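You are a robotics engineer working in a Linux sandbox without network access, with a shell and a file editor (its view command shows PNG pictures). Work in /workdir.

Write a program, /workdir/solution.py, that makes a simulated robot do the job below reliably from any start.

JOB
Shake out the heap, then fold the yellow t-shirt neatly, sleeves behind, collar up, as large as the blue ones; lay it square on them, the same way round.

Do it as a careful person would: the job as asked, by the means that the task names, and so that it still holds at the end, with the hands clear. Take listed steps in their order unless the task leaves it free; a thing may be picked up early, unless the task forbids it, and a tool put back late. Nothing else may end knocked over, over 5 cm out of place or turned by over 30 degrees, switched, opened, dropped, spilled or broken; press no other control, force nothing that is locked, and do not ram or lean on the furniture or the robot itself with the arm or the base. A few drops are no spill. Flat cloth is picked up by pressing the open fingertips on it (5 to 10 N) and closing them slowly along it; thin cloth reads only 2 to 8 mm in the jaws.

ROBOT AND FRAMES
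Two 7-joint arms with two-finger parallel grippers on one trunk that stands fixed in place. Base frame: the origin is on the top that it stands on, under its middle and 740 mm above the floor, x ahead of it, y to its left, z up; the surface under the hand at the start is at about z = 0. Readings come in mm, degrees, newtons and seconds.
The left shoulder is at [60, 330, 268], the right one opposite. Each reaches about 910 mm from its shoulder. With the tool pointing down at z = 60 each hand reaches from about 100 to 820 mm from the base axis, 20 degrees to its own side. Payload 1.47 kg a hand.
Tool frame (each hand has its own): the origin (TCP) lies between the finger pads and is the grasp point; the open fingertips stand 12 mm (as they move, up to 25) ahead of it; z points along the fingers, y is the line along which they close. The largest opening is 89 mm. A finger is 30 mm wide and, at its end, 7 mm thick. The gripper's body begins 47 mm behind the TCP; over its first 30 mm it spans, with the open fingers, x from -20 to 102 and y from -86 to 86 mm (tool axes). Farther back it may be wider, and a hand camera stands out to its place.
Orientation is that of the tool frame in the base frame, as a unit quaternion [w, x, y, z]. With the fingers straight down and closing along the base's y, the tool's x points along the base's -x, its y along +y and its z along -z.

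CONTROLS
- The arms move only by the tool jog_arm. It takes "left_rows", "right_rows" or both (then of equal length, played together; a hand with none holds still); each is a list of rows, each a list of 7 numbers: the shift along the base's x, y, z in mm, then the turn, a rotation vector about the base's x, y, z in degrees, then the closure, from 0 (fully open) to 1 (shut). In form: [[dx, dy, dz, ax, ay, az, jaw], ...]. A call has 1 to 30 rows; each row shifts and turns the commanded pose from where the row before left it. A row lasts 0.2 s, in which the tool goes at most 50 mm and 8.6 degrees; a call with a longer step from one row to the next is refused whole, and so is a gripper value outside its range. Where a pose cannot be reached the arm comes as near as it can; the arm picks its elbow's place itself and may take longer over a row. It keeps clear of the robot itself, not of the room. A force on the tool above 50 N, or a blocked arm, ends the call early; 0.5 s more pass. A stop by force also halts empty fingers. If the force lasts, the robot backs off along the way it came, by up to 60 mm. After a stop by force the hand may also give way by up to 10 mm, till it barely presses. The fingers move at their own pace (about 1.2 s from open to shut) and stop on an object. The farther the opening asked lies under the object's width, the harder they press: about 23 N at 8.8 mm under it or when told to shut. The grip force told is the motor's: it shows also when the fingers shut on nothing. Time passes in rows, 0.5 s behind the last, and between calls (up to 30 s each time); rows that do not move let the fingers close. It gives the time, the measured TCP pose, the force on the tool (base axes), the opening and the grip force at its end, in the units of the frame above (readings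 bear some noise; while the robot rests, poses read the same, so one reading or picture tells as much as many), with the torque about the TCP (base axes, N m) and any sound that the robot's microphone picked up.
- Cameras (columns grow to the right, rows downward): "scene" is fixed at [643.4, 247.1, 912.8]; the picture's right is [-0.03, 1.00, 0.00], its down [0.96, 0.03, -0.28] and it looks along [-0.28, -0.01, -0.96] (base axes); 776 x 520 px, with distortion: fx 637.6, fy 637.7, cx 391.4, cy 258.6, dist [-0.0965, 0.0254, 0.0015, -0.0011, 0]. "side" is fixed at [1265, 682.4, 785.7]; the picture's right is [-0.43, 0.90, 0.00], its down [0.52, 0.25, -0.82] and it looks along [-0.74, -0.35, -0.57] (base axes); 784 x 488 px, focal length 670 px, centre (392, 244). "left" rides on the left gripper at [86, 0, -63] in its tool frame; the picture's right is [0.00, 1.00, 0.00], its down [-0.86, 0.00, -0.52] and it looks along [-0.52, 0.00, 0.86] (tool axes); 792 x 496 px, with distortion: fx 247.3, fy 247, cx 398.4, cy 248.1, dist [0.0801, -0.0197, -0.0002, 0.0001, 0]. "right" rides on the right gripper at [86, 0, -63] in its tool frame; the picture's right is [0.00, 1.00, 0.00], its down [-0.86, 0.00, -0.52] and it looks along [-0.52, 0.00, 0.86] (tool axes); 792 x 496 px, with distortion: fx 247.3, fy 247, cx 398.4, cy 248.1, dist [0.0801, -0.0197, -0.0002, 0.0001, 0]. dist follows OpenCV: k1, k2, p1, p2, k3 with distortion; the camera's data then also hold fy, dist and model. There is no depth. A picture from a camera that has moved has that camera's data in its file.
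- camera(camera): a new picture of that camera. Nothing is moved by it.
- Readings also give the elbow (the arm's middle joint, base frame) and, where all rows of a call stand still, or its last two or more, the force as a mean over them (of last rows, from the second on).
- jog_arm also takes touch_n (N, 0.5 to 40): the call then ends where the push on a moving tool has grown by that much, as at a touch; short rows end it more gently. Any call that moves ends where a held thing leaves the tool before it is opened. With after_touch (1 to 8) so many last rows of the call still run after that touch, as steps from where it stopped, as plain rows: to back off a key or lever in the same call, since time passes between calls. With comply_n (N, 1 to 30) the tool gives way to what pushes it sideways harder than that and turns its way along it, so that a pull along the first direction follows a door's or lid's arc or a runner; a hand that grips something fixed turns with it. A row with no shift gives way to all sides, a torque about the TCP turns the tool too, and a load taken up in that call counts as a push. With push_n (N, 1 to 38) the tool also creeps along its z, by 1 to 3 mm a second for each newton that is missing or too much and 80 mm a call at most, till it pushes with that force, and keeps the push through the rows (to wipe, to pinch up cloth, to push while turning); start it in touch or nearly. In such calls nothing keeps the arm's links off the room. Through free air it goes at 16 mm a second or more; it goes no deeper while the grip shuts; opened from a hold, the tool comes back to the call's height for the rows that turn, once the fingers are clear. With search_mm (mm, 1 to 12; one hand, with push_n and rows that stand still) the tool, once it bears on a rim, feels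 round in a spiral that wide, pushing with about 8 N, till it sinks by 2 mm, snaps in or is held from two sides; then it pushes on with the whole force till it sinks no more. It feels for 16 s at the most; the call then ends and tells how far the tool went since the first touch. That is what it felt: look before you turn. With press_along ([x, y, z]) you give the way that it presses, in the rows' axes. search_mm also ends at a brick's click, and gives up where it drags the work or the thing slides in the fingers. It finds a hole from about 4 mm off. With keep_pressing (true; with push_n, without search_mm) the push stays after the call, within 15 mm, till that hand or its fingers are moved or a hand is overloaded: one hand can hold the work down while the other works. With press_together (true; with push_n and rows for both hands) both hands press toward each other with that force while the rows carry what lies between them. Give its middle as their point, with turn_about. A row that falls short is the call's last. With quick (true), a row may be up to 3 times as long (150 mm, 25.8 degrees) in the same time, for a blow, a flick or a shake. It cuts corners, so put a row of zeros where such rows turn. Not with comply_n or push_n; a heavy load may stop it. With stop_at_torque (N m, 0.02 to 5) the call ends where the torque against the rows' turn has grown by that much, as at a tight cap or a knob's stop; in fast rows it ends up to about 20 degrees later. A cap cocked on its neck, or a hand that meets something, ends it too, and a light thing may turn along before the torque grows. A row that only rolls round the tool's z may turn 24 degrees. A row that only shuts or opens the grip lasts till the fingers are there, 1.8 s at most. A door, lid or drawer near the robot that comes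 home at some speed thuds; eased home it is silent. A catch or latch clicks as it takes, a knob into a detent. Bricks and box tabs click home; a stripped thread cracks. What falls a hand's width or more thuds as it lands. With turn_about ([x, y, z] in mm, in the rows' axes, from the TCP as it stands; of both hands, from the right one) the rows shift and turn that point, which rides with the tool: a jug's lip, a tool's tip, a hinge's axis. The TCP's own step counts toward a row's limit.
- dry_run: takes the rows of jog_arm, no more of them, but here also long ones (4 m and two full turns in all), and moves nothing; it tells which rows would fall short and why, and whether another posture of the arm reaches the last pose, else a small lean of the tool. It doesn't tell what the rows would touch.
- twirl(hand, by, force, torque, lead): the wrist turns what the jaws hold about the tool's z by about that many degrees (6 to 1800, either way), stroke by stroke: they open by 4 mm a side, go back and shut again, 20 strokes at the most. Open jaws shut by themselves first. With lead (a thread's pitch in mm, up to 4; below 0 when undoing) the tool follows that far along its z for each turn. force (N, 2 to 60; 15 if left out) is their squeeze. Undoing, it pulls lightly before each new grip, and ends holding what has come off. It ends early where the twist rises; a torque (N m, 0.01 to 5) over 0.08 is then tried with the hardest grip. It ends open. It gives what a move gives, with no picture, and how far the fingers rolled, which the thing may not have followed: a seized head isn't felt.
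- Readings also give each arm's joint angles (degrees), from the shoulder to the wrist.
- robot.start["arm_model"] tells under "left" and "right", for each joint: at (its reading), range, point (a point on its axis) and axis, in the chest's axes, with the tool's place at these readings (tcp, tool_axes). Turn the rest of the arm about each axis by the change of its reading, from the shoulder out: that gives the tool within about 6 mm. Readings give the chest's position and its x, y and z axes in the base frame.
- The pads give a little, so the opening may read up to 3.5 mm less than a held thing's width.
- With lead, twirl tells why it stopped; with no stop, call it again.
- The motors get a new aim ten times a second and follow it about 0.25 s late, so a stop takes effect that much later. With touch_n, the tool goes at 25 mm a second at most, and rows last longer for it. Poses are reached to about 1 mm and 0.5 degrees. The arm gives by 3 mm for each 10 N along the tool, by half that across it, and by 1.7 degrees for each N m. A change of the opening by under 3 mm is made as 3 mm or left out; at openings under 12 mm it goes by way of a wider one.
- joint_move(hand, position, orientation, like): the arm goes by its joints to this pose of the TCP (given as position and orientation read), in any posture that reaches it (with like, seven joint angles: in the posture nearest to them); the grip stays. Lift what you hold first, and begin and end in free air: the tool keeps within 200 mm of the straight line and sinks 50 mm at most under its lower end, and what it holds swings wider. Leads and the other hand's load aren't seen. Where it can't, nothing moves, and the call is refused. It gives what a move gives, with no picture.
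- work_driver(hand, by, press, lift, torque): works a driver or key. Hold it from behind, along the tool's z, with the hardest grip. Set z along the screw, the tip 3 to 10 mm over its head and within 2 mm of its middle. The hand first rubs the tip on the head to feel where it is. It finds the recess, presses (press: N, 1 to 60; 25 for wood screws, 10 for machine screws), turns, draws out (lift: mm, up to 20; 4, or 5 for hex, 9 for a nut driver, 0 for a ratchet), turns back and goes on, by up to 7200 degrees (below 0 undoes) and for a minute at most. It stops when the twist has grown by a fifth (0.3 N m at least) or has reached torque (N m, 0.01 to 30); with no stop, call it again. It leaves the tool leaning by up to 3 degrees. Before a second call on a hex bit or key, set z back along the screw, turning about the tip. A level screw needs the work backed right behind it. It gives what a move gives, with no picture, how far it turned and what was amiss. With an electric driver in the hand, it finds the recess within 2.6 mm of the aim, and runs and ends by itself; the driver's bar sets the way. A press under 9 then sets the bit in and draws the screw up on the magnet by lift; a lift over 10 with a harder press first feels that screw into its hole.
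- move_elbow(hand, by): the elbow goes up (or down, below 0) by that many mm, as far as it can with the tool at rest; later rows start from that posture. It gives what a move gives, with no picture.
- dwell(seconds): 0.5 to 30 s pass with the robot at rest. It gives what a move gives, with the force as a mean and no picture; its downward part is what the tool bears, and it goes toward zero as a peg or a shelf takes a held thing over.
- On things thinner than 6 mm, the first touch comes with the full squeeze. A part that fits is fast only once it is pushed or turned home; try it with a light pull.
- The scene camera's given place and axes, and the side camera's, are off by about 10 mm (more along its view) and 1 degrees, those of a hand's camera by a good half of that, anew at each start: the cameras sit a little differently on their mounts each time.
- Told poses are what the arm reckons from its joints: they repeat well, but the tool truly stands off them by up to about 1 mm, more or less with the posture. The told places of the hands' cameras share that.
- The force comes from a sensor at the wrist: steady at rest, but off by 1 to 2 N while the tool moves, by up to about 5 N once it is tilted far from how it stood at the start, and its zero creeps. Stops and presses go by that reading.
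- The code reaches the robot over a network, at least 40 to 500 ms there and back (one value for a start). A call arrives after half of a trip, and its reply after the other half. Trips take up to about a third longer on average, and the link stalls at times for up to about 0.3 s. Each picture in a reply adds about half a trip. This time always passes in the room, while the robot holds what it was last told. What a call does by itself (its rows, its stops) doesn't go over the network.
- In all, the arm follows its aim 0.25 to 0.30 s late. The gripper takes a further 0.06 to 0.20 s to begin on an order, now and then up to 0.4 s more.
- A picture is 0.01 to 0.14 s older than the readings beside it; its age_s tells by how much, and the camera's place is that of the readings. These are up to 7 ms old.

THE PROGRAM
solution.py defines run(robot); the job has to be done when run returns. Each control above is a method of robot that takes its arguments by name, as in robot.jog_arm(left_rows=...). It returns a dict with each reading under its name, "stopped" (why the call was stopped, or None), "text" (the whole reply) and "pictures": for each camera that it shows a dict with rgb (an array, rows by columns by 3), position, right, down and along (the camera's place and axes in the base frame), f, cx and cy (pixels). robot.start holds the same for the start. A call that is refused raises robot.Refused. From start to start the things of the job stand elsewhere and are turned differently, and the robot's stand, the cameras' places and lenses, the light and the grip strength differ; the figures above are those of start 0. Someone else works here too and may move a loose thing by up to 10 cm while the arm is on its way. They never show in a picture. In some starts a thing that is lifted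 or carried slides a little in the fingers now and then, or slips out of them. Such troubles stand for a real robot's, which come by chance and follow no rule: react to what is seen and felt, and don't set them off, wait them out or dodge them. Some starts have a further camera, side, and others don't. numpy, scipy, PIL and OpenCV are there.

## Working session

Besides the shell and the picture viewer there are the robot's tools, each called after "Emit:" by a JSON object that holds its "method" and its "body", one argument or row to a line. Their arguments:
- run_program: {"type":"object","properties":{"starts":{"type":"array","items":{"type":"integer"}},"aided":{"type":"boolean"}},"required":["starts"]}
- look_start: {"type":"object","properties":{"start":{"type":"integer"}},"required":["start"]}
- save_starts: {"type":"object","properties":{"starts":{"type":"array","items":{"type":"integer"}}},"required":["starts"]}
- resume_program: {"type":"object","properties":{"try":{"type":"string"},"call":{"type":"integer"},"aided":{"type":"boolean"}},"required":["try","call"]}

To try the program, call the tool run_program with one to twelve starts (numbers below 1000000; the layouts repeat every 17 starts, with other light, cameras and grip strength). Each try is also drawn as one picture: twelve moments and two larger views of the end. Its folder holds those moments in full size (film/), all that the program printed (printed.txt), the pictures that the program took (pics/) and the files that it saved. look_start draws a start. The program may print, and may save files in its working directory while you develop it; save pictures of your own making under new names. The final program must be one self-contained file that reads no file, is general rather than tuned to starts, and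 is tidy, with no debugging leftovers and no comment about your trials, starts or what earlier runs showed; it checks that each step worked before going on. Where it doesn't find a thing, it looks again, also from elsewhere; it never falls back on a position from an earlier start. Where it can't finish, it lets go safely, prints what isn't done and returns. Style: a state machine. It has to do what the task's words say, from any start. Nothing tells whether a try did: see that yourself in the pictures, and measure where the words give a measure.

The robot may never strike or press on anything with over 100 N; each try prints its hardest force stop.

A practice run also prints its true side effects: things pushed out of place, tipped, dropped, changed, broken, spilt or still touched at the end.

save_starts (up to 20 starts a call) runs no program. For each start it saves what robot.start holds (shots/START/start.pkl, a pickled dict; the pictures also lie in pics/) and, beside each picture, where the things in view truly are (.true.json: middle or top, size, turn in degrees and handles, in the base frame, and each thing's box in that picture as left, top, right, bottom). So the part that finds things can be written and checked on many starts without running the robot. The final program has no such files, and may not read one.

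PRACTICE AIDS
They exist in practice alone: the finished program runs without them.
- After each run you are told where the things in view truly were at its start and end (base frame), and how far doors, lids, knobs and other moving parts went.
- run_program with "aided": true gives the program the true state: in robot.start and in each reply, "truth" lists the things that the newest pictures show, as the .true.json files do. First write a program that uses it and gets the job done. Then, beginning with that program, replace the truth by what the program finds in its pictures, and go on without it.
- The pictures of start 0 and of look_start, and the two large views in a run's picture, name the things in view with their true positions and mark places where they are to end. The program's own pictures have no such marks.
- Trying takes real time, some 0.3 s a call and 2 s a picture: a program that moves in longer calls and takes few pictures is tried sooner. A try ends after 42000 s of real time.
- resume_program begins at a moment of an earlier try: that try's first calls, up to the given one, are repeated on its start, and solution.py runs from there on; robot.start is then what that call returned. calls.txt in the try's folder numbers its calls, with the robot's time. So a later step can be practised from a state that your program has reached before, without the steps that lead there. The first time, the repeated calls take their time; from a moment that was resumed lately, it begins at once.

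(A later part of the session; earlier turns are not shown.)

Emit:
{"method": "resume_program", "body": {
  "try": "016_start1",
  "call": 180,
  "aided": true
}}

```text
start 1: the program ran to its end; ended at 489 s after 71 calls; force stops 0; side effects: none; picture: runs/017_start1/film.png
truly, at the start (base frame, mm): yellow t-shirt middle [520.0, 458.0, 35.0], its own corners (two of the hem, then the upper outer ends) [[588.0, 416.0, 2.0], [509.0, 435.0, 1.0], [551.0, 553.0, 1.0], [539.0, 365.0, 3.0]], the middle of its top edge [462.0, 547.0, 2.0], 18% lying open; folded blue t-shirt middle [287.0, 59.0, 31.0], turned 74.0 degrees; folded blue t-shirt middle [288.0, 55.0, 10.0], turned 71.0 degrees
truly, at the end (base frame, mm): yellow t-shirt middle [294.0, 55.0, 53.0], its own corners (two of the hem, then the upper outer ends) [[219.0, 147.0, 56.0], [179.0, 50.0, 57.0], [247.0, -36.0, 50.0], [310.0, 133.0, 49.0]], the middle of its top edge [177.0, 76.0, 47.0], 32% lying open; folded blue t-shirt middle [287.0, 59.0, 31.0], turned 74.0 degrees; folded blue t-shirt middle [288.0, 55.0, 10.0], turned 71.0 degrees
      [179.  17.  67.] yaw -50 lean 42 toward 87
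       [156.   5.  69.] yaw -47 lean 40 toward 79
       [156.   5. 169.] yaw -48 lean 33 toward 74
51 joint_move left  | think 6.1 real 26/1169 t 459.8(+11.5)  l[539, 345, 135] w89.0 f3 r[489, 162, 273] w89.0 f1 dq 1
52 joint_move right  | think 0.0 real 8/1176 t 462.7(+2.9)  l[539, 345, 135] w89.0 f3 r[451, 156, 135] w89.0 f1 dq 0
53 camera left  | think 0.1 real 2/1178 t 462.7(+0.0) 
  AIM left [4.5 3.  0. ]
54 camera right  | think 0.4 real 3/1182 t 462.7(+0.0) 
  AIM right [-3. -3.  0.]
55 jog_arm 4  | think 0.3 real 16/1198 t 465.3(+2.6)  l[544, 347, 40] w41.6 f3 r[444, 160, 37] w41.6 f0
56 jog_arm 4 push | think 0.0 real 69/1267 t 467.5(+2.2)  l[548, 332, 37] w2.9 f3 r[458, 170, 31] w7.7 f4
  GRIP shut l w2.9 g23 z14.2 f[ 1.2 -1.9  2.4] r w7.7 g7 z6.4 f[-0.1  0.4  3.7]
57 jog_arm 9  | think 0.0 real 88/1355 t 470.0(+2.5)  l[709, 261, 294] w2.9 f2 r[629, 69, 298] w6.4 f2
  GRIP lift l w2.9 g23 z270.2 f[ 1.2 -1.4  0.3] r w6.4 g11 z285.9 f[-0.9  1.2 -0.3]
58 camera left  | think 0.0 real 5/1361 t 470.0(+0.0) 
59 camera right  | think 0.0 real 9/1370 t 470.0(+0.0) 
60 camera side  | think 0.0 real 7/1377 t 470.0(+0.0) 
61 jog_arm 21  | think 0.0 real 163/1540 t 475.7(+5.7)  l[241, 195, 85] w2.6 f4 r[175, -3, 86] w6.1 f1
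  GRIP lift l w2.6 g23 z67.1 f[ 2.  -2.5  2.3] r w6.1 g10 z66.9 f[0.2 0.7 0.3]
62 camera side  | think 0.0 real 10/1550 t 475.7(+0.0) 
63 jog_arm 6  | think 0.0 real 82/1632 t 478.4(+2.7)  l[227, 214, 190] w88.3 f3 r[149, -12, 190] w88.3 f1
64 joint_move left  | think 0.2 real 7/1639 t 480.3(+1.9)  l[240, 141, 190] w88.3 f4 r[150, -12, 190] w88.3 f1 dq 1
65 joint_move left  | think 0.0 real 8/1646 t 482.6(+2.3)  l[406, 138, 204] w88.3 f4 r[150, -12, 190] w88.3 f1 dq 0
66 joint_move right  | think 0.0 real 7/1653 t 484.9(+2.3)  l[407, 138, 205] w88.3 f4 r[191, 181, 350] w88.3 f1 dq 3
67 joint_move right  | think 0.0 real 7/1660 t 487.1(+2.2)  l[407, 138, 205] w88.3 f4 r[271, 65, 274] w88.3 f1 dq 4
68 camera right  | think 0.0 real 2/1662 t 487.1(+0.0) 
69 camera left  | think 0.0 real 2/1664 t 487.1(+0.0) 
70 camera scene  | think 0.0 real 2/1666 t 487.1(+0.0) 
  SEE pile area 43840.0 {'size': None, 'top_z': 84.0, 'lies_open': 0.32, 'own_corners': [[219.0, 147.0, 56.0], [179.0, 50.0, 57.0], [247.0, -36.0, 50.0], [310.0, 133.0, 49.0]], 'neck': [177.0, 76.0, 47.0]}
BOX pile [291.6  66.7   0. ] 164.0 [225.  199.3]
71 camera side  | think 0.6 real 3/1670 t 487.1(+0.0) 
[ 8.7 -2.3]
END 09:19:26
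```

```bash
cd /workdir; cat > dev/pr.sh <<'EOF'
#!/bin/bash
grep -v "^[0-9]* \(jog_arm\|camera\|joint_move\)" /workdir/runs/$1*/printed.txt | grep -v "^      " | cut -c1-${2:-300}
EOF
chmod +x dev/pr.sh; dev/pr.sh 017; ls runs/017_start1; python dev/ms.py 4 480 '017_start1/c*.jpg' '017_start1/p*_half_side*' '017_start1/p*_mid_side*' '017_start1/p*_tow_side*' '017_start1/p*_pile_side*'
```

```text
EXPERIMENT 25.py 08:51:36
clock 08:51:36
hem -2.3333333333333286 top 475.5
  COURSE left strain 1.3
  COURSE right strain 0.0
  AIM left [-7.5 -3.   0. ]
  AIM right [-3.  0.  0.]
  GRIP shut l w3.8 g22 z9.4 f[ 1.  -0.6  1. ] r w3.5 g23 z12.3 f[-0.6  1.1  3.5]
  GRIP half l w3.8 g23 z199.3 f[ 1.4 -2.1  1.9] r w3.5 g22 z210.5 f[-0.6  1.   0.2]
  GRIP half l w3.8 g22 z27.7 f[ 1.4 -1.3  1.5] r w3.5 g23 z25.5 f[-0.3  0.3  0. ]
  SEE half area 55476.0 {'size': None, 'top_z': 44.0, 'lies_open': 0.32, 'own_corners': [[280.0, 449.0, 12.0], [260.0, 342.0, 14.0], [330.0, 267.0, 11.0], [368.0, 436.0, 9.0]], 'neck': [277.0, 368.0, 5.0]}
BOX half [365.  357.2   0. ] 165.8 [251.  227.4]
  COURSE left strain 0.0
  AIM left [-3.  0.  0.]
  GRIP shut l w4.8 g23 z6.0 f[-0.2 -0.2  1.6] r w89.0 g0 z245.6 f[0.  0.5 0. ]
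  GRIP mid l w4.8 g23 z17.6 f[ 0.  -0.9  1.1] r w89.0 g0 z245.7 f[ 0.   0.4 -0.1]
  SEE mid area 55340.0 {'size': None, 'top_z': 45.0, 'lies_open': 0.31, 'own_corners': [[402.0, 418.0, 12.0], [382.0, 313.0, 14.0], [451.0, 238.0, 11.0], [490.0, 406.0, 9.0]], 'neck': [399.0, 338.0, 5.0]}
BOX mid [487.1 329.    0. ] 166.2 [249.5 228. ]
  COURSE left strain 0.0
  AIM left [-6.  0.  0.]
  GRIP shut l w7.0 g20 z8.8 f[-0.8  1.3  6.4] r w89.0 g0 z196.9 f[ 0.1  0.3 -0.3]
  GRIP tow l w6.7 g20 z15.7 f[-0.7  0.3 -0.1] r w89.0 g0 z196.8 f[ 0.   0.2 -0.2]
  SEE tow area 56720.0 {'size': None, 'top_z': 48.0, 'lies_open': 0.32, 'own_corners': [[508.0, 308.0, 13.0], [467.0, 206.0, 15.0], [520.0, 119.0, 13.0], [592.0, 277.0, 10.0]], 'neck': [488.0, 227.0, 5.0]}
BOX tow [575.8 200.1   0. ] 155.8 [252.2 232.2]
  COURSE left strain 1.4
  COURSE right strain 2.5
  AIM left [4.5 3.  0. ]
  AIM right [-3. -3.  0.]
  GRIP shut l w2.9 g23 z14.2 f[ 1.2 -1.9  2.4] r w7.7 g7 z6.4 f[-0.1  0.4  3.7]
  GRIP lift l w2.9 g23 z270.2 f[ 1.2 -1.4  0.3] r w6.4 g11 z285.9 f[-0.9  1.2 -0.3]
  GRIP lift l w2.6 g23 z67.1 f[ 2.  -2.5  2.3] r w6.1 g10 z66.9 f[0.2 0.7 0.3]
  SEE pile area 43840.0 {'size': None, 'top_z': 84.0, 'lies_open': 0.32, 'own_corners': [[219.0, 147.0, 56.0], [179.0, 50.0, 57.0], [247.0, -36.0, 50.0], [310.0, 133.0, 49.0]], 'neck': [177.0, 76.0, 47.0]}
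BOX pile [291.6  66.7   0. ] 164.0 [225.  199.3]
[ 8.7 -2.3]
END 09:19:26
c05_half.jpg
c08_mid.jpg
c11_tow.jpg
c17_pile.jpg
calls.txt
film
film.png
log.pkl
p01_half5_left.jpg
p02_half5_right.jpg
p03_half5_side.jpg
p04_half8_side.jpg
p06_half_side.jpg
p07_mid5_side.jpg
p09_mid_side.jpg
p10_tow5_side.jpg
p12_tow_side.jpg
p13_lift5_left.jpg
p14_lift5_right.jpg
p15_lift5_side.jpg
p16_lift10_side.jpg
p18_pile_side.jpg
pics
printed.txt
see_half.pkl
see_mid.pkl
see_pile.pkl
see_tow.pkl
solution.py
```

View /tmp/m.jpg

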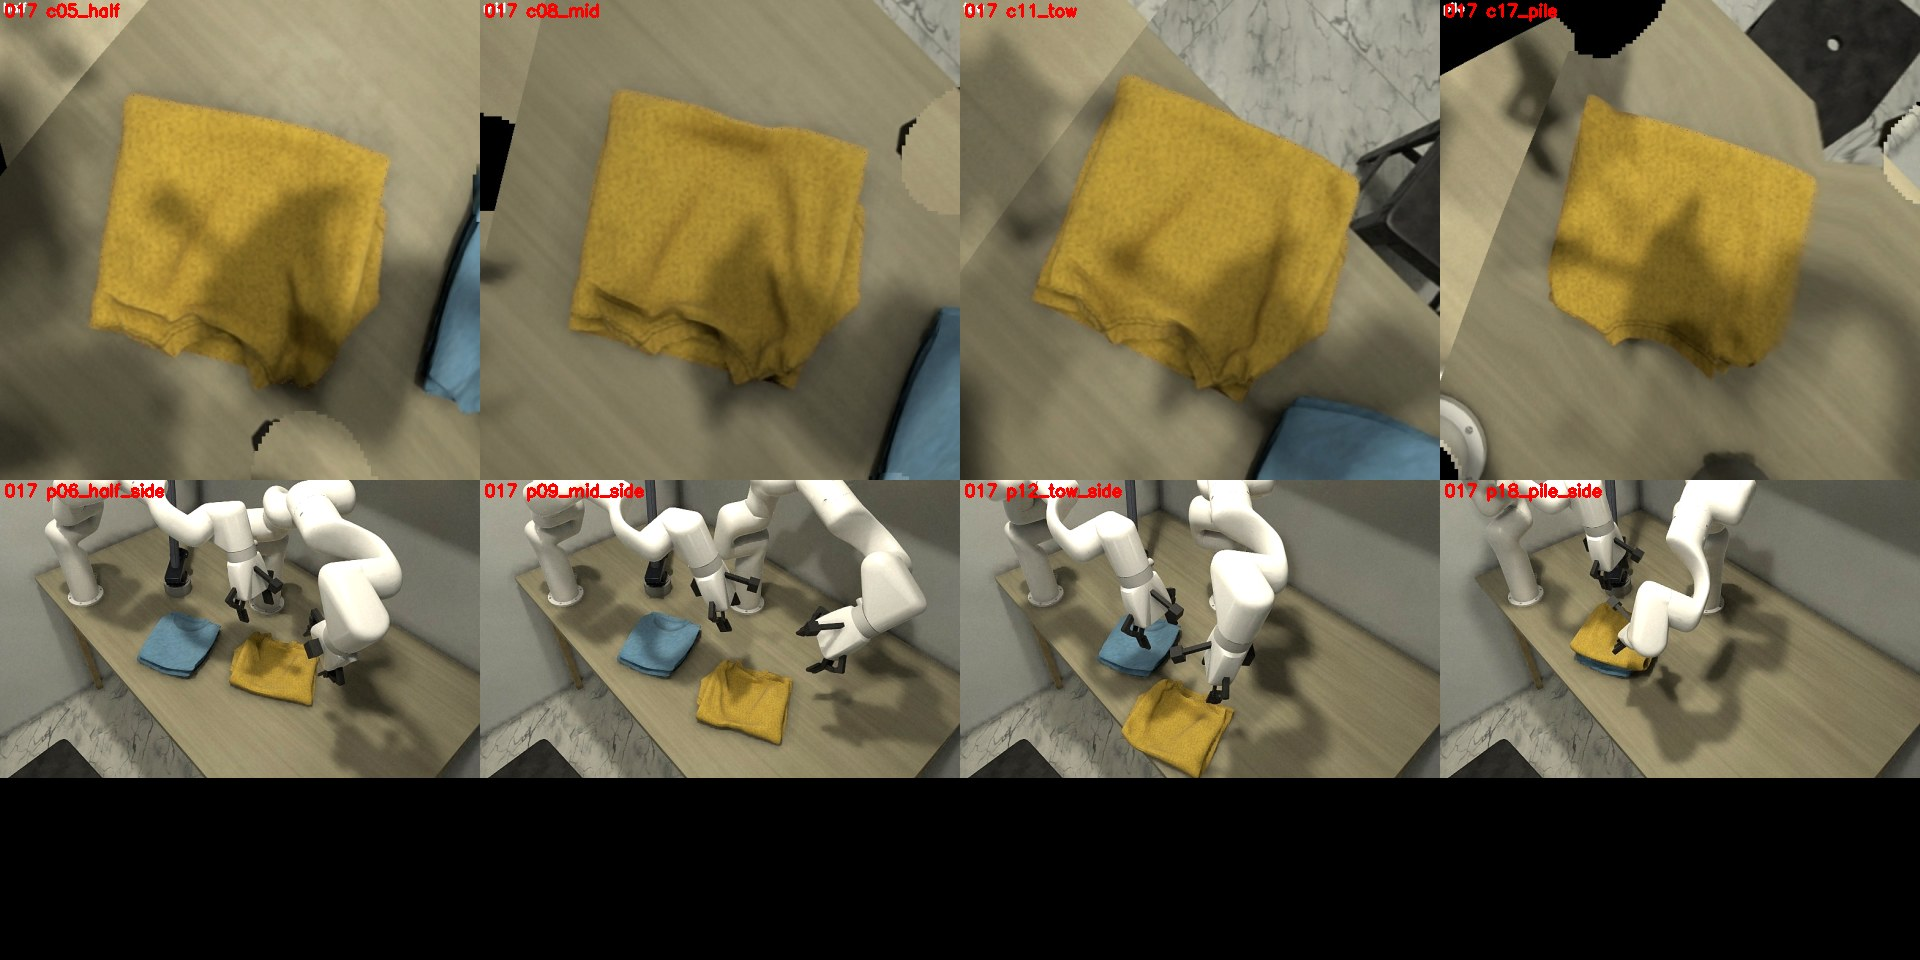

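```bash
cd /workdir; cat > /tmp/z.py <<'EOF'
import sys,cv2,glob,numpy as np
sys.path.insert(0,'/workdir/dev')
from pm import mont
items=[]
for a in sys.argv[3:]:
    g,*crop=a.split(':')
    for f in sorted(glob.glob('/workdir/runs/'+g)):
        im=cv2.imread(f)
        if crop: x0,y0,x1,y1=map(int,crop[0].split(',')); im=im[y0:y1,x0:x1]
        items.append((np.clip(im*min(115/np.median(im),2.5),0,255).astype('u1'),f.split('/runs/')[1][:3]+' '+f.split('/')[-1][:-4]))
mont(items,int(sys.argv[1]),int(sys.argv[2]))
EOF
cp /tmp/z.py dev/z.py; python dev/z.py 3 640 '017_start1/p01*' '017_start1/p02*' '017_start1/p03*:330,180,650,380' '017_start1/p04*:330,200,650,400' '017_start1/p06*:330,200,650,400' '017_start1/p15*:330,200,650,400' '017_start1/p13*' '017_start1/p14*' '017_start1/p18*:150,160,470,360'; grep -A24 "COURSE left strain 1.3" runs/017_start1/printed.txt | head -24
```

```text
  COURSE left strain 1.3
       [717. 368. 117.] yaw 122 lean 24 toward -86
       [717. 368.  10.] yaw 120 lean 17 toward -82
       [657. 376.  80.] yaw 111 lean 15 toward -97
       [585. 397. 158.] yaw 100 lean 24 toward -115
       [506. 419. 199.] yaw 80 lean 36 toward -114
       [426. 441. 162.] yaw 65 lean 31 toward -116
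       [354. 460.  92.] yaw 49 lean 29 toward -113
       [305. 470.  27.] yaw 29 lean 27 toward -93
       [291. 494.  30.] yaw 30 lean 26 toward -96
       [291. 494. 134.] yaw 28 lean 30 toward -110
  COURSE right strain 0.0
       [686. 187. 120.] yaw 40 lean 37 toward 79
       [686. 187.  16.] yaw 34 lean 41 toward 44
       [626. 212.  90.] yaw 38 lean 37 toward 93
       [547. 232. 175.] yaw 57 lean 50 toward 93
       [461. 256. 214.] yaw 72 lean 40 toward 112
       [374. 279. 172.] yaw 84 lean 30 toward 127
       [296. 301.  93.] yaw 108 lean 13 toward 134
       [246. 319.  25.] yaw 124 lean 13 toward 71
       [221. 305.  27.] yaw 123 lean 8 toward 86
       [221. 305. 130.] yaw 120 lean 12 toward 85
1 joint_move left  | think 8.5 real 33/41 t 378.7(+10.5)  l[247, 247, 132] w89.0 f5 r[433, 217, 459] w89.0 f1 dq 3
2 joint_move left  | think 0.0 real 12/53 t 382.2(+3.5)  l[716, 378, 133] w89.0 f2 r[433, 217, 459] w89.0 f1 dq 3
```

View /tmp/m.jpg

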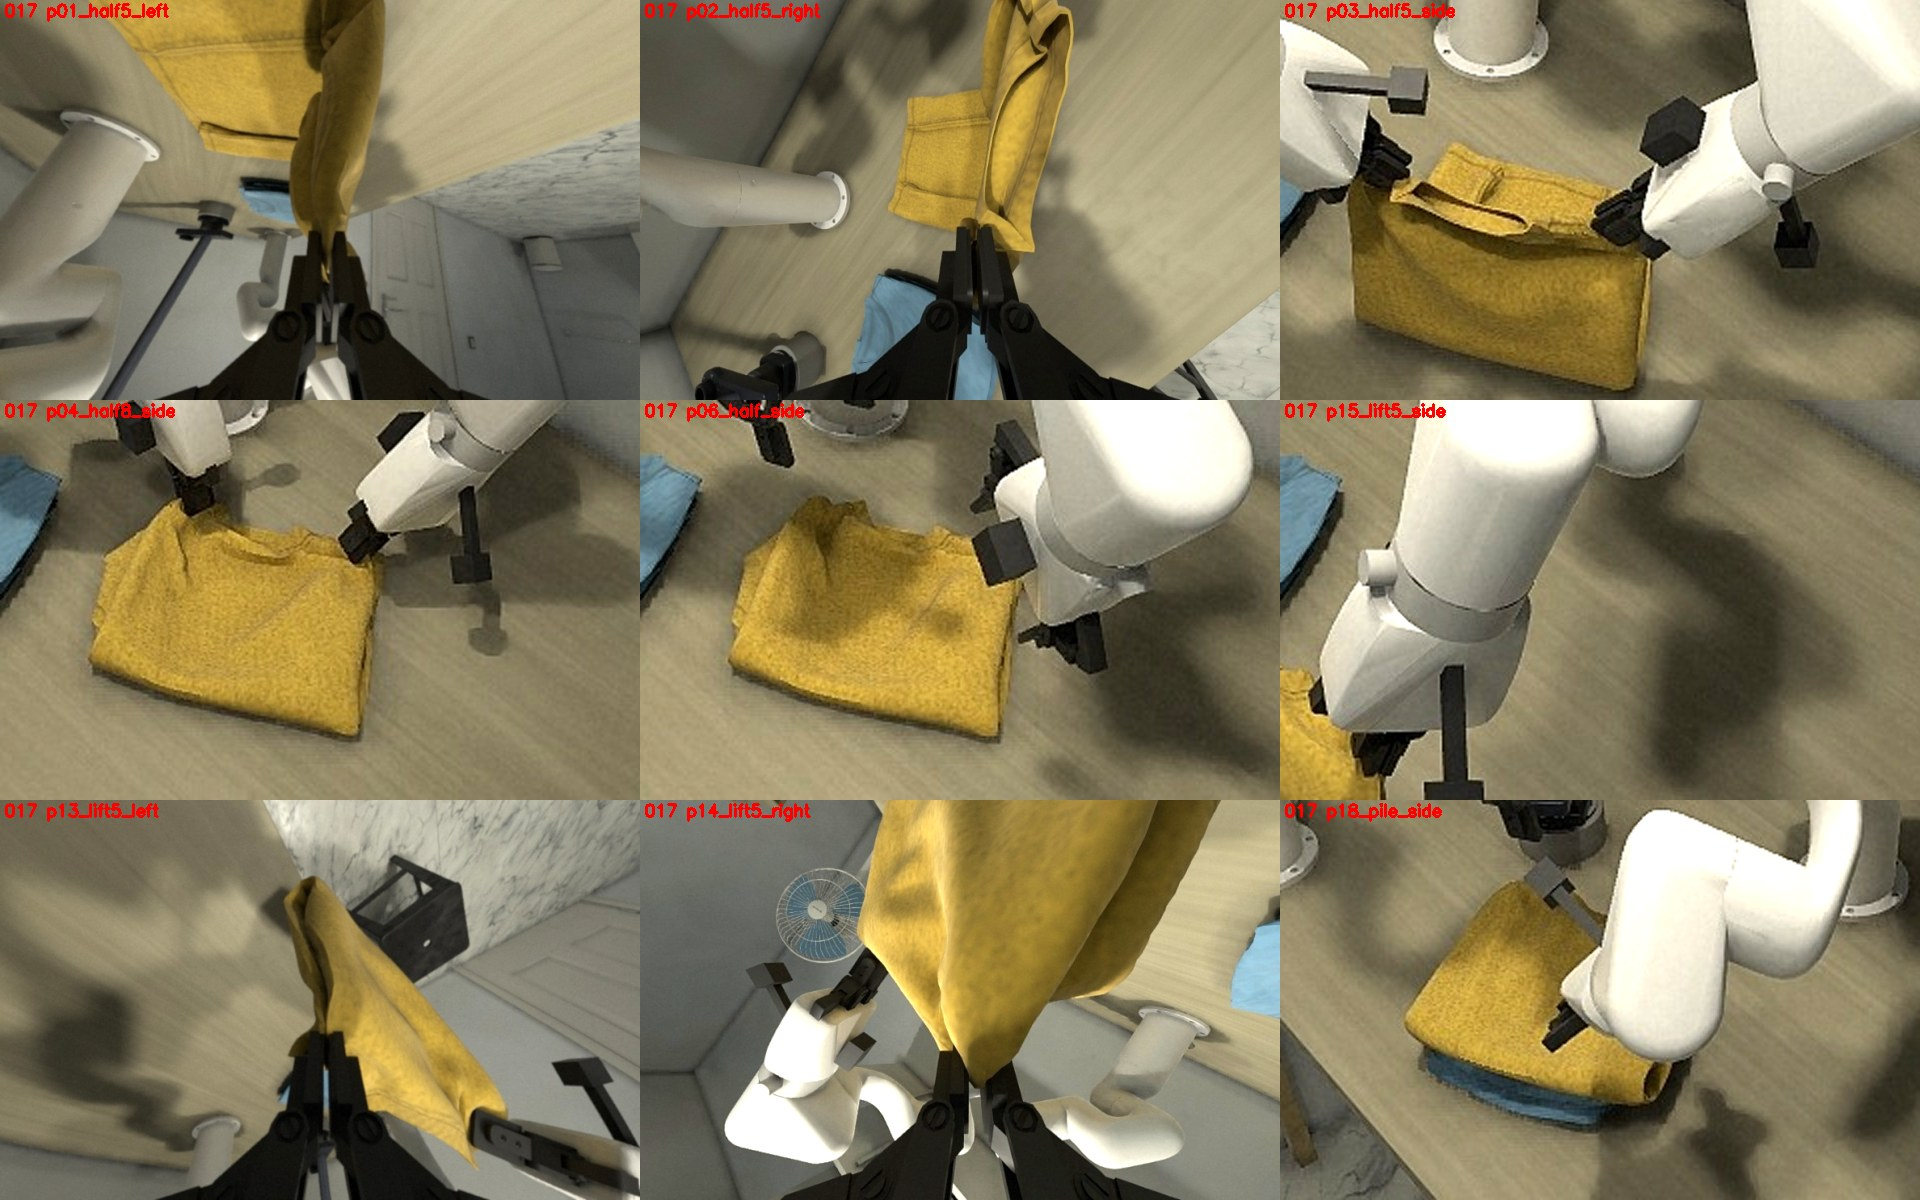

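```bash
cd /workdir; cat >> dev/lab.py <<'EOF'
def fold_keys4(grip,aim,yaw,base,H=68):
    target,crease,pull=aim; way=target-grip.held; twist=wrap(2*(crease-yaw)); ahead=heading(2*crease-bearing(grip.outward))
    arc=[(t,grip.held+s*way+e*H*UP+pull*min(s*5,1,(1-s)*8)) for s,e,t in((.08,.5,.15),(.22,.95,.55),(.5,1,.85),(.78,.85,1),(.92,.4,1),(1,0,1))]; beyond=target+28*ahead
    keys=grip.keys(yaw,base)
    for (t,p),lean in zip(arc+[(1,beyond+3*UP),(1,beyond+HOVER*UP)],(0,12,26,28,28,28,28,15)):
        forced=easy_lean(p-base); keys.append(Key(p,yaw+t*twist,14+forced+.1*p[2],24+forced,15,-lean*max(1-forced/35,0)*ahead))
    return keys
EOF
cat > q/26.py <<'EOF'
import lab
L=X(robot,1,(287,59,164)); L.outline=pickle.load(open('/workdir/runs/016_start1/see_s-1_s.pkl','rb'))[0]; F=Frame([266.8,395.5,0],344.7); pile=L.room.pile
lab.fold_keys3=fold_keys4
half(L,F,over=35); b=look_packet(L,'half',F.at([0,110]),F.angle+180,22)
e=np.array([-L.outline.extent(b.origin,-b.side),0]); g=Grip(b.at(e)+8*UP,-b.side,14); held=b.local(g.held); st=b.toward(pile,np.linspace(0,1,6)); p=st.at(held[None])[:,0]
p[0]+=15*g.outward; p[:,2]=[45,72,72,68,64,58]
do(L,best_plan(L.handler,[(g,(p,st.angle+90))],track_keys),'side',20,150,[4]); b=look_packet(L,'pile',pile.origin,pile.angle,22); print(pile.local(b.origin))
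EOF
cat >> /tmp/chk.py <<'EOF'
e=np.array([-L.outline.extent(b.origin,-b.side),0]); g=Grip(b.at(e)+8*UP,-b.side,14); held=b.local(g.held); st=b.toward(pile,np.linspace(0,1,6)); p=st.at(held[None])[:,0]
p[0]+=15*g.outward; p[:,2]=[45,72,72,68,64,58]; print(g.outward,heading(st.angle[0]+90))
describe(best_plan(L.handler,[(g,(p,st.angle+90))],track_keys)[1])
lab.fold_keys3=fold_keys4; L.outline=pickle.load(open('/workdir/runs/016_start1/see_s-1_s.pkl','rb'))[0]; half(L,F,over=35)
EOF
python /tmp/chk.py | tail -36
```

```text
       [143. -13. 166.] yaw -54 lean 14 toward -21
[-0.3 -1.   0. ] [-0.3 -1.   0. ]
  COURSE right strain 0.0
       [331. 253. 116.] yaw -16 lean 13 toward 127
       [331. 253.  11.] yaw -13 lean 11 toward 134
       [331. 254.  49.] yaw -18 lean 29 toward 85
       [320. 209.  75.] yaw -15 lean 27 toward 83
       [305. 150.  79.] yaw -16 lean 34 toward 107
       [291.  91.  72.] yaw -15 lean 32 toward 87
       [276.  31.  69.] yaw -16 lean 31 toward 98
       [262. -28.  61.] yaw -15 lean 29 toward 85
       [256. -50.  65.] yaw -18 lean 27 toward 86
       [256. -50. 169.] yaw -16 lean 30 toward 103
hem -2.3333333333333286 top 475.5
  COURSE left strain 0.8
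       [717. 368. 117.] yaw 124 lean 24 toward -81
       [717. 368.   8.] yaw 113 lean 7 toward -122
       [672. 371.  46.] yaw 102 lean 17 toward -89
       [615. 389.  80.] yaw 70 lean 21 toward -89
       [501. 420.  90.] yaw 40 lean 43 toward -76
       [386. 452.  82.] yaw 21 lean 39 toward -86
       [328. 466.  53.] yaw 22 lean 43 toward -79
       [295. 472.  29.] yaw 24 lean 45 toward -83
       [281. 497.  30.] yaw 30 lean 34 toward -79
       [281. 497. 133.] yaw 23 lean 33 toward -90
  COURSE right strain 3.1
       [686. 187. 125.] yaw 21 lean 62 toward 57
       [686. 187.  18.] yaw 37 lean 53 toward 45
       [642. 208.  54.] yaw 28 lean 60 toward 76
       [580. 223.  87.] yaw 90 lean 54 toward 71
       [456. 257.  88.] yaw 109 lean 22 toward 101
       [332. 291.  82.] yaw 126 lean 30 toward 71
       [271. 309.  54.] yaw 123 lean 30 toward 65
       [236. 321.  28.] yaw 131 lean 40 toward 61
       [212. 307.  31.] yaw 123 lean 30 toward 71
       [212. 307. 129.] yaw 124 lean 13 toward 61
```

```bash
cd /workdir; sed -i 's/((.08,.5,.15),(.22,.95,.55),(.5,1,.85),(.78,.85,1),(.92,.4,1),(1,0,1))/((.08,.5,.05),(.22,.95,.22),(.5,1,.6),(.78,.85,.9),(.92,.4,1),(1,0,1))/; s/zip(arc+\[(1,beyond+3\*UP),(1,beyond+HOVER\*UP)\],(0,12,26,28,28,28,28,15))/zip(arc+[(1,beyond+3*UP),(1,beyond+HOVER*UP)],(0,8,18,22,24,24,24,12))/' dev/lab.py; python /tmp/chk.py | tail -22
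```

```text
  COURSE left strain 3.3
       [717. 368. 117.] yaw 120 lean 26 toward -103
       [717. 368.   9.] yaw 114 lean 11 toward -99
       [672. 371.  47.] yaw 112 lean 23 toward -101
       [615. 389.  80.] yaw 101 lean 21 toward -94
       [501. 420.  90.] yaw 60 lean 34 toward -82
       [386. 452.  83.] yaw 28 lean 32 toward -97
       [328. 466.  54.] yaw 25 lean 36 toward -90
       [295. 472.  29.] yaw 25 lean 40 toward -88
       [281. 497.  31.] yaw 34 lean 28 toward -87
       [281. 497. 133.] yaw 28 lean 26 toward -110
  COURSE right strain 0.5
       [686. 187. 125.] yaw 18 lean 62 toward 52
       [686. 187.  18.] yaw 31 lean 50 toward 40
       [642. 208.  53.] yaw 23 lean 54 toward 67
       [580. 223.  87.] yaw 39 lean 56 toward 77
       [456. 257.  93.] yaw 84 lean 48 toward 71
       [332. 291.  85.] yaw 112 lean 39 toward 57
       [271. 309.  54.] yaw 119 lean 31 toward 64
       [236. 321.  29.] yaw 121 lean 31 toward 69
       [212. 307.  32.] yaw 118 lean 29 toward 74
       [212. 307. 131.] yaw 121 lean 14 toward 89
```

Emit:
{"method": "resume_program", "body": {
  "try": "016_start1",
  "call": 180,
  "aided": true
}}

```text
start 1: the program ran to its end; ended at 434 s after 40 calls; force stops 0; side effects: none; picture: runs/018_start1/film.png
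truly, at the start (base frame, mm): yellow t-shirt middle [520.0, 458.0, 35.0], its own corners (two of the hem, then the upper outer ends) [[588.0, 416.0, 2.0], [509.0, 435.0, 1.0], [551.0, 553.0, 1.0], [539.0, 365.0, 3.0]], the middle of its top edge [462.0, 547.0, 2.0], 18% lying open; folded blue t-shirt middle [287.0, 59.0, 31.0], turned 74.0 degrees; folded blue t-shirt middle [288.0, 55.0, 10.0], turned 71.0 degrees
truly, at the end (base frame, mm): yellow t-shirt middle [298.0, 65.0, 51.0], its own corners (two of the hem, then the upper outer ends) [[228.0, 167.0, 52.0], [193.0, 54.0, 59.0], [285.0, 89.0, 47.0], [322.0, 82.0, 47.0]], the middle of its top edge [188.0, 83.0, 43.0], 29% lying open; folded blue t-shirt middle [284.0, 47.0, 31.0], turned 71.0 degrees; folded blue t-shirt middle [287.0, 52.0, 10.0], turned 71.0 degrees
COURSE right strain 0.1
       [333. 269. 116.] yaw -17 lean 11 toward 138
       [333. 269.  11.] yaw -14 lean 12 toward 135
       [334. 270.  50.] yaw -17 lean 28 toward 99
       [323. 223.  77.] yaw -16 lean 30 toward 100
       [308. 161.  76.] yaw -16 lean 28 toward 92
       [293.  99.  71.] yaw -14 lean 26 toward 88
       [278.  37.  67.] yaw -16 lean 27 toward 86
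       [263. -25.  61.] yaw -15 lean 27 toward 83
       [257. -46.  66.] yaw -18 lean 31 toward 90
       [257. -46. 167.] yaw -15 lean 26 toward 99
24 joint_move right  | think 0.5 real 13/476 t 414.5(+5.7)  l[302, 463, 238] w89.0 f1 r[337, 266, 138] w89.0 f1 dq 2
25 camera right  | think 0.0 real 2/478 t 414.5(+0.0) 
  AIM right [-1.5 -3.   0. ]
26 jog_arm 4  | think 0.2 real 16/494 t 416.5(+2.0)  l[302, 463, 238] w89.0 f1 r[336, 264, 39] w39.7 f1
27 jog_arm 4 push | think 0.0 real 60/554 t 418.5(+2.0)  l[302, 463, 238] w89.0 f1 r[340, 280, 33] w7.7 f4
  GRIP shut l w89.0 g0 z216.1 f[ 1.1 -0.9  0. ] r w7.7 g23 z8.3 f[0.1 0.9 3.9]
28 jog_arm 5  | think 0.0 real 58/612 t 420.2(+1.7)  l[302, 463, 238] w89.0 f1 r[323, 205, 96] w7.0 f1
  GRIP side l w89.0 g0 z216.0 f[ 1.1 -0.9  0. ] r w7.0 g22 z74.3 f[ 0.1  0.5 -0.6]
29 camera right  | think 0.0 real 6/618 t 420.2(+0.0) 
30 camera side  | think 0.0 real 10/628 t 420.2(+0.0) 
31 jog_arm 12  | think 0.0 real 106/734 t 423.8(+3.6)  l[302, 463, 238] w89.0 f1 r[261, -38, 83] w7.0 f1
  GRIP side l w89.0 g0 z216.0 f[ 1.  -0.8  0. ] r w7.0 g23 z61.2 f[-0.1  0.9  0. ]
32 camera side  | think 0.0 real 7/742 t 423.8(+0.0) 
33 jog_arm 6  | think 0.0 real 55/797 t 426.1(+2.3)  l[302, 463, 238] w89.0 f1 r[257, -60, 190] w89.0 f1
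34 joint_move left  | think 0.4 real 5/802 t 428.0(+1.9)  l[286, 269, 147] w89.0 f4 r[257, -60, 190] w89.0 f0 dq 2
35 joint_move left  | think 0.0 real 5/807 t 429.7(+1.7)  l[416, 178, 219] w88.3 f4 r[257, -60, 190] w89.0 f0 dq 1
36 joint_move right  | think 0.0 real 7/814 t 432.1(+2.4)  l[416, 179, 219] w89.0 f4 r[249, 72, 282] w89.0 f1 dq 2
37 camera right  | think 0.0 real 3/816 t 432.1(+0.0) 
38 camera left  | think 0.0 real 2/818 t 432.1(+0.0) 
39 camera scene  | think 0.0 real 2/820 t 432.1(+0.0) 
  SEE pile area 50604.0 {'size': None, 'top_z': 83.0, 'lies_open': 0.29, 'own_corners': [[228.0, 167.0, 52.0], [193.0, 54.0, 59.0], [285.0, 89.0, 47.0], [322.0, 82.0, 47.0]], 'neck': [188.0, 83.0, 43.0]}
BOX pile [286.6  59.7   0. ] 158.9 [246.5 209.9]
40 camera side  | think 0.6 real 3/824 t 432.1(+0.0) 
[0.5 0.6]
END 09:37:39
```

```bash
cd /workdir; dev/pr.sh 018; python dev/z.py 3 640 '018_start1/c*' '018_start1/p03*:330,180,650,380' '018_start1/p04*:330,200,650,400' '018_start1/p06*:330,200,650,400' '018_start1/p08*:230,180,550,380' '018_start1/p09*:180,160,500,360' '018_start1/p11*:150,160,470,360' '018_start1/p02*'
```

```text
EXPERIMENT 26.py 09:23:55
clock 09:23:55
hem -2.3333333333333286 top 475.5
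  COURSE left strain 2.7
  COURSE right strain 0.3
  AIM left [-7.5 -3.   0. ]
  AIM right [-3.  0.  0.]
  GRIP shut l w3.5 g23 z8.4 f[ 1.1 -0.8  1.2] r w3.5 g23 z12.5 f[-0.7  1.5  4.2]
  GRIP half l w3.5 g22 z87.8 f[ 1.3 -1.5  0.9] r w3.2 g23 z87.1 f[0.1 1.1 0.5]
  GRIP half l w3.2 g23 z27.6 f[ 1.3 -1.4  1.2] r w3.2 g23 z25.9 f[-0.2  0.1 -0.2]
  SEE half area 51300.0 {'size': None, 'top_z': 43.0, 'lies_open': 0.31, 'own_corners': [[276.0, 452.0, 11.0], [251.0, 344.0, 13.0], [350.0, 390.0, 5.0], [384.0, 381.0, 10.0]], 'neck': [246.0, 379.0, 8.0]}
BOX half [360.8 368.5   0. ] 164.6 [233.3 220.6]
  COURSE right strain 0.1
  AIM right [-1.5 -3.   0. ]
  GRIP shut l w89.0 g0 z216.1 f[ 1.1 -0.9  0. ] r w7.7 g23 z8.3 f[0.1 0.9 3.9]
  GRIP side l w89.0 g0 z216.0 f[ 1.1 -0.9  0. ] r w7.0 g22 z74.3 f[ 0.1  0.5 -0.6]
  GRIP side l w89.0 g0 z216.0 f[ 1.  -0.8  0. ] r w7.0 g23 z61.2 f[-0.1  0.9  0. ]
  SEE pile area 50604.0 {'size': None, 'top_z': 83.0, 'lies_open': 0.29, 'own_corners': [[228.0, 167.0, 52.0], [193.0, 54.0, 59.0], [285.0, 89.0, 47.0], [322.0, 82.0, 47.0]], 'neck': [188.0, 83.0, 43.0]}
BOX pile [286.6  59.7   0. ] 158.9 [246.5 209.9]
[0.5 0.6]
END 09:37:39Traceback (most recent call last):
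  File "/workdir/dev/z.py", line 10, in <module>
    items.append((np.clip(im*min(115/np.median(im),2.5),0,255).astype('u1'),f.split('/runs/')[1][:3]+' '+f.split('/')[-1][:-4]))
                                     ~~~~~~~~~^^^^
    return _ureduce(a, func=_median, keepdims=keepdims, axis=axis, out=out,
                    overwrite_input=overwrite_input)
    r = func(a, **kwargs)
    rout = mean(part[indexer], axis=axis, out=out)
    return _methods._mean(a, axis=axis, dtype=dtype,
           ~~~~~~~~~~~~~~^^^^^^^^^^^^^^^^^^^^^^^^^^^
                          out=out, **kwargs)
                          ^^^^^^^^^^^^^^^^^^
    ret = ret / rcount
          ~~~~^~~~~~~~
TypeError: unsupported operand type(s) for /: 'NoneType' and 'int'
```

View /tmp/m.jpg

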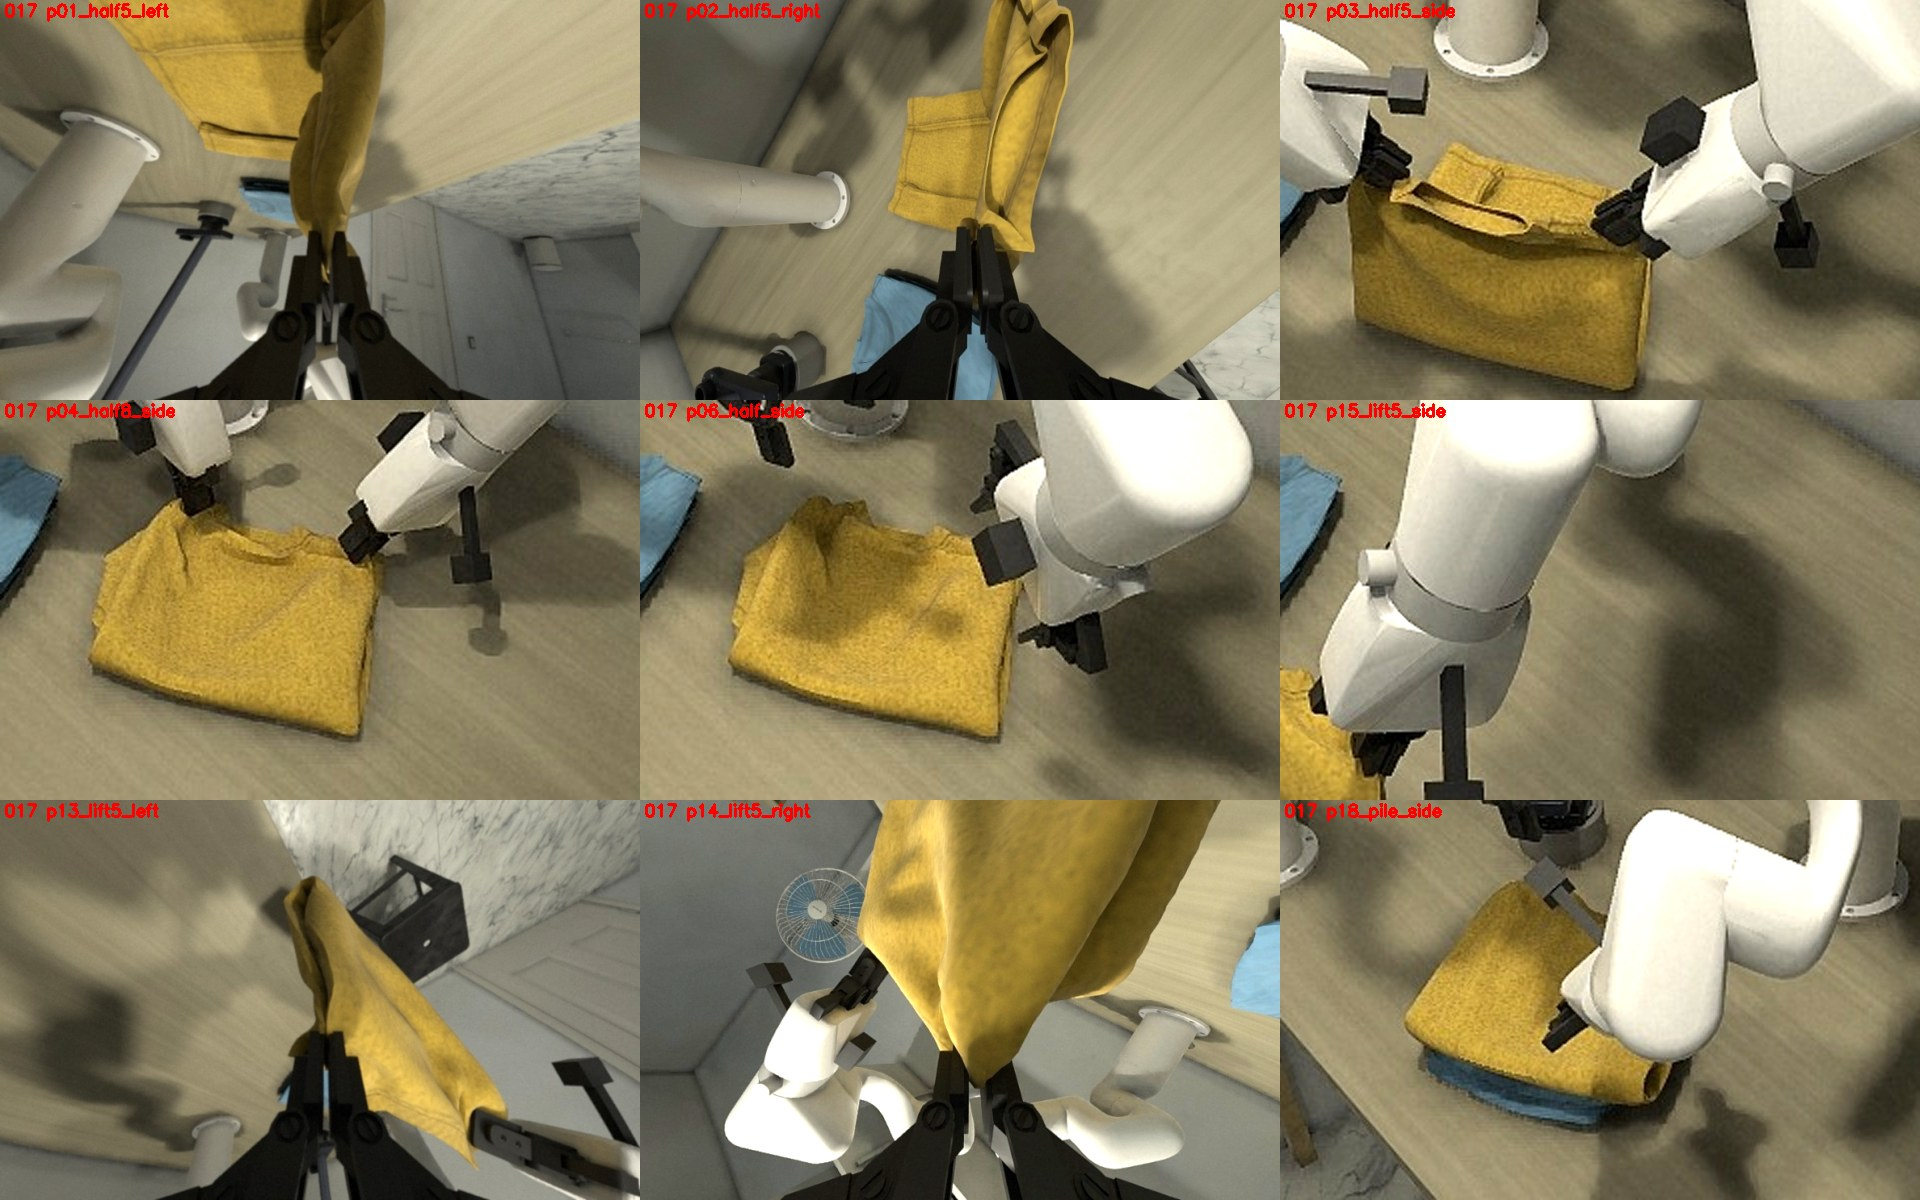

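```bash
cd /workdir; python dev/z.py 3 560 '018_start1/c*.jpg' '018_start1/p03*:330,150,650,410' '018_start1/p04*:330,170,650,430' '018_start1/p06*:330,170,650,430' '018_start1/p08*:230,150,550,410' '018_start1/p09*:180,130,500,390' '018_start1/p11*:150,130,470,390' '018_start1/p02*'
```

```text
(no output)
```

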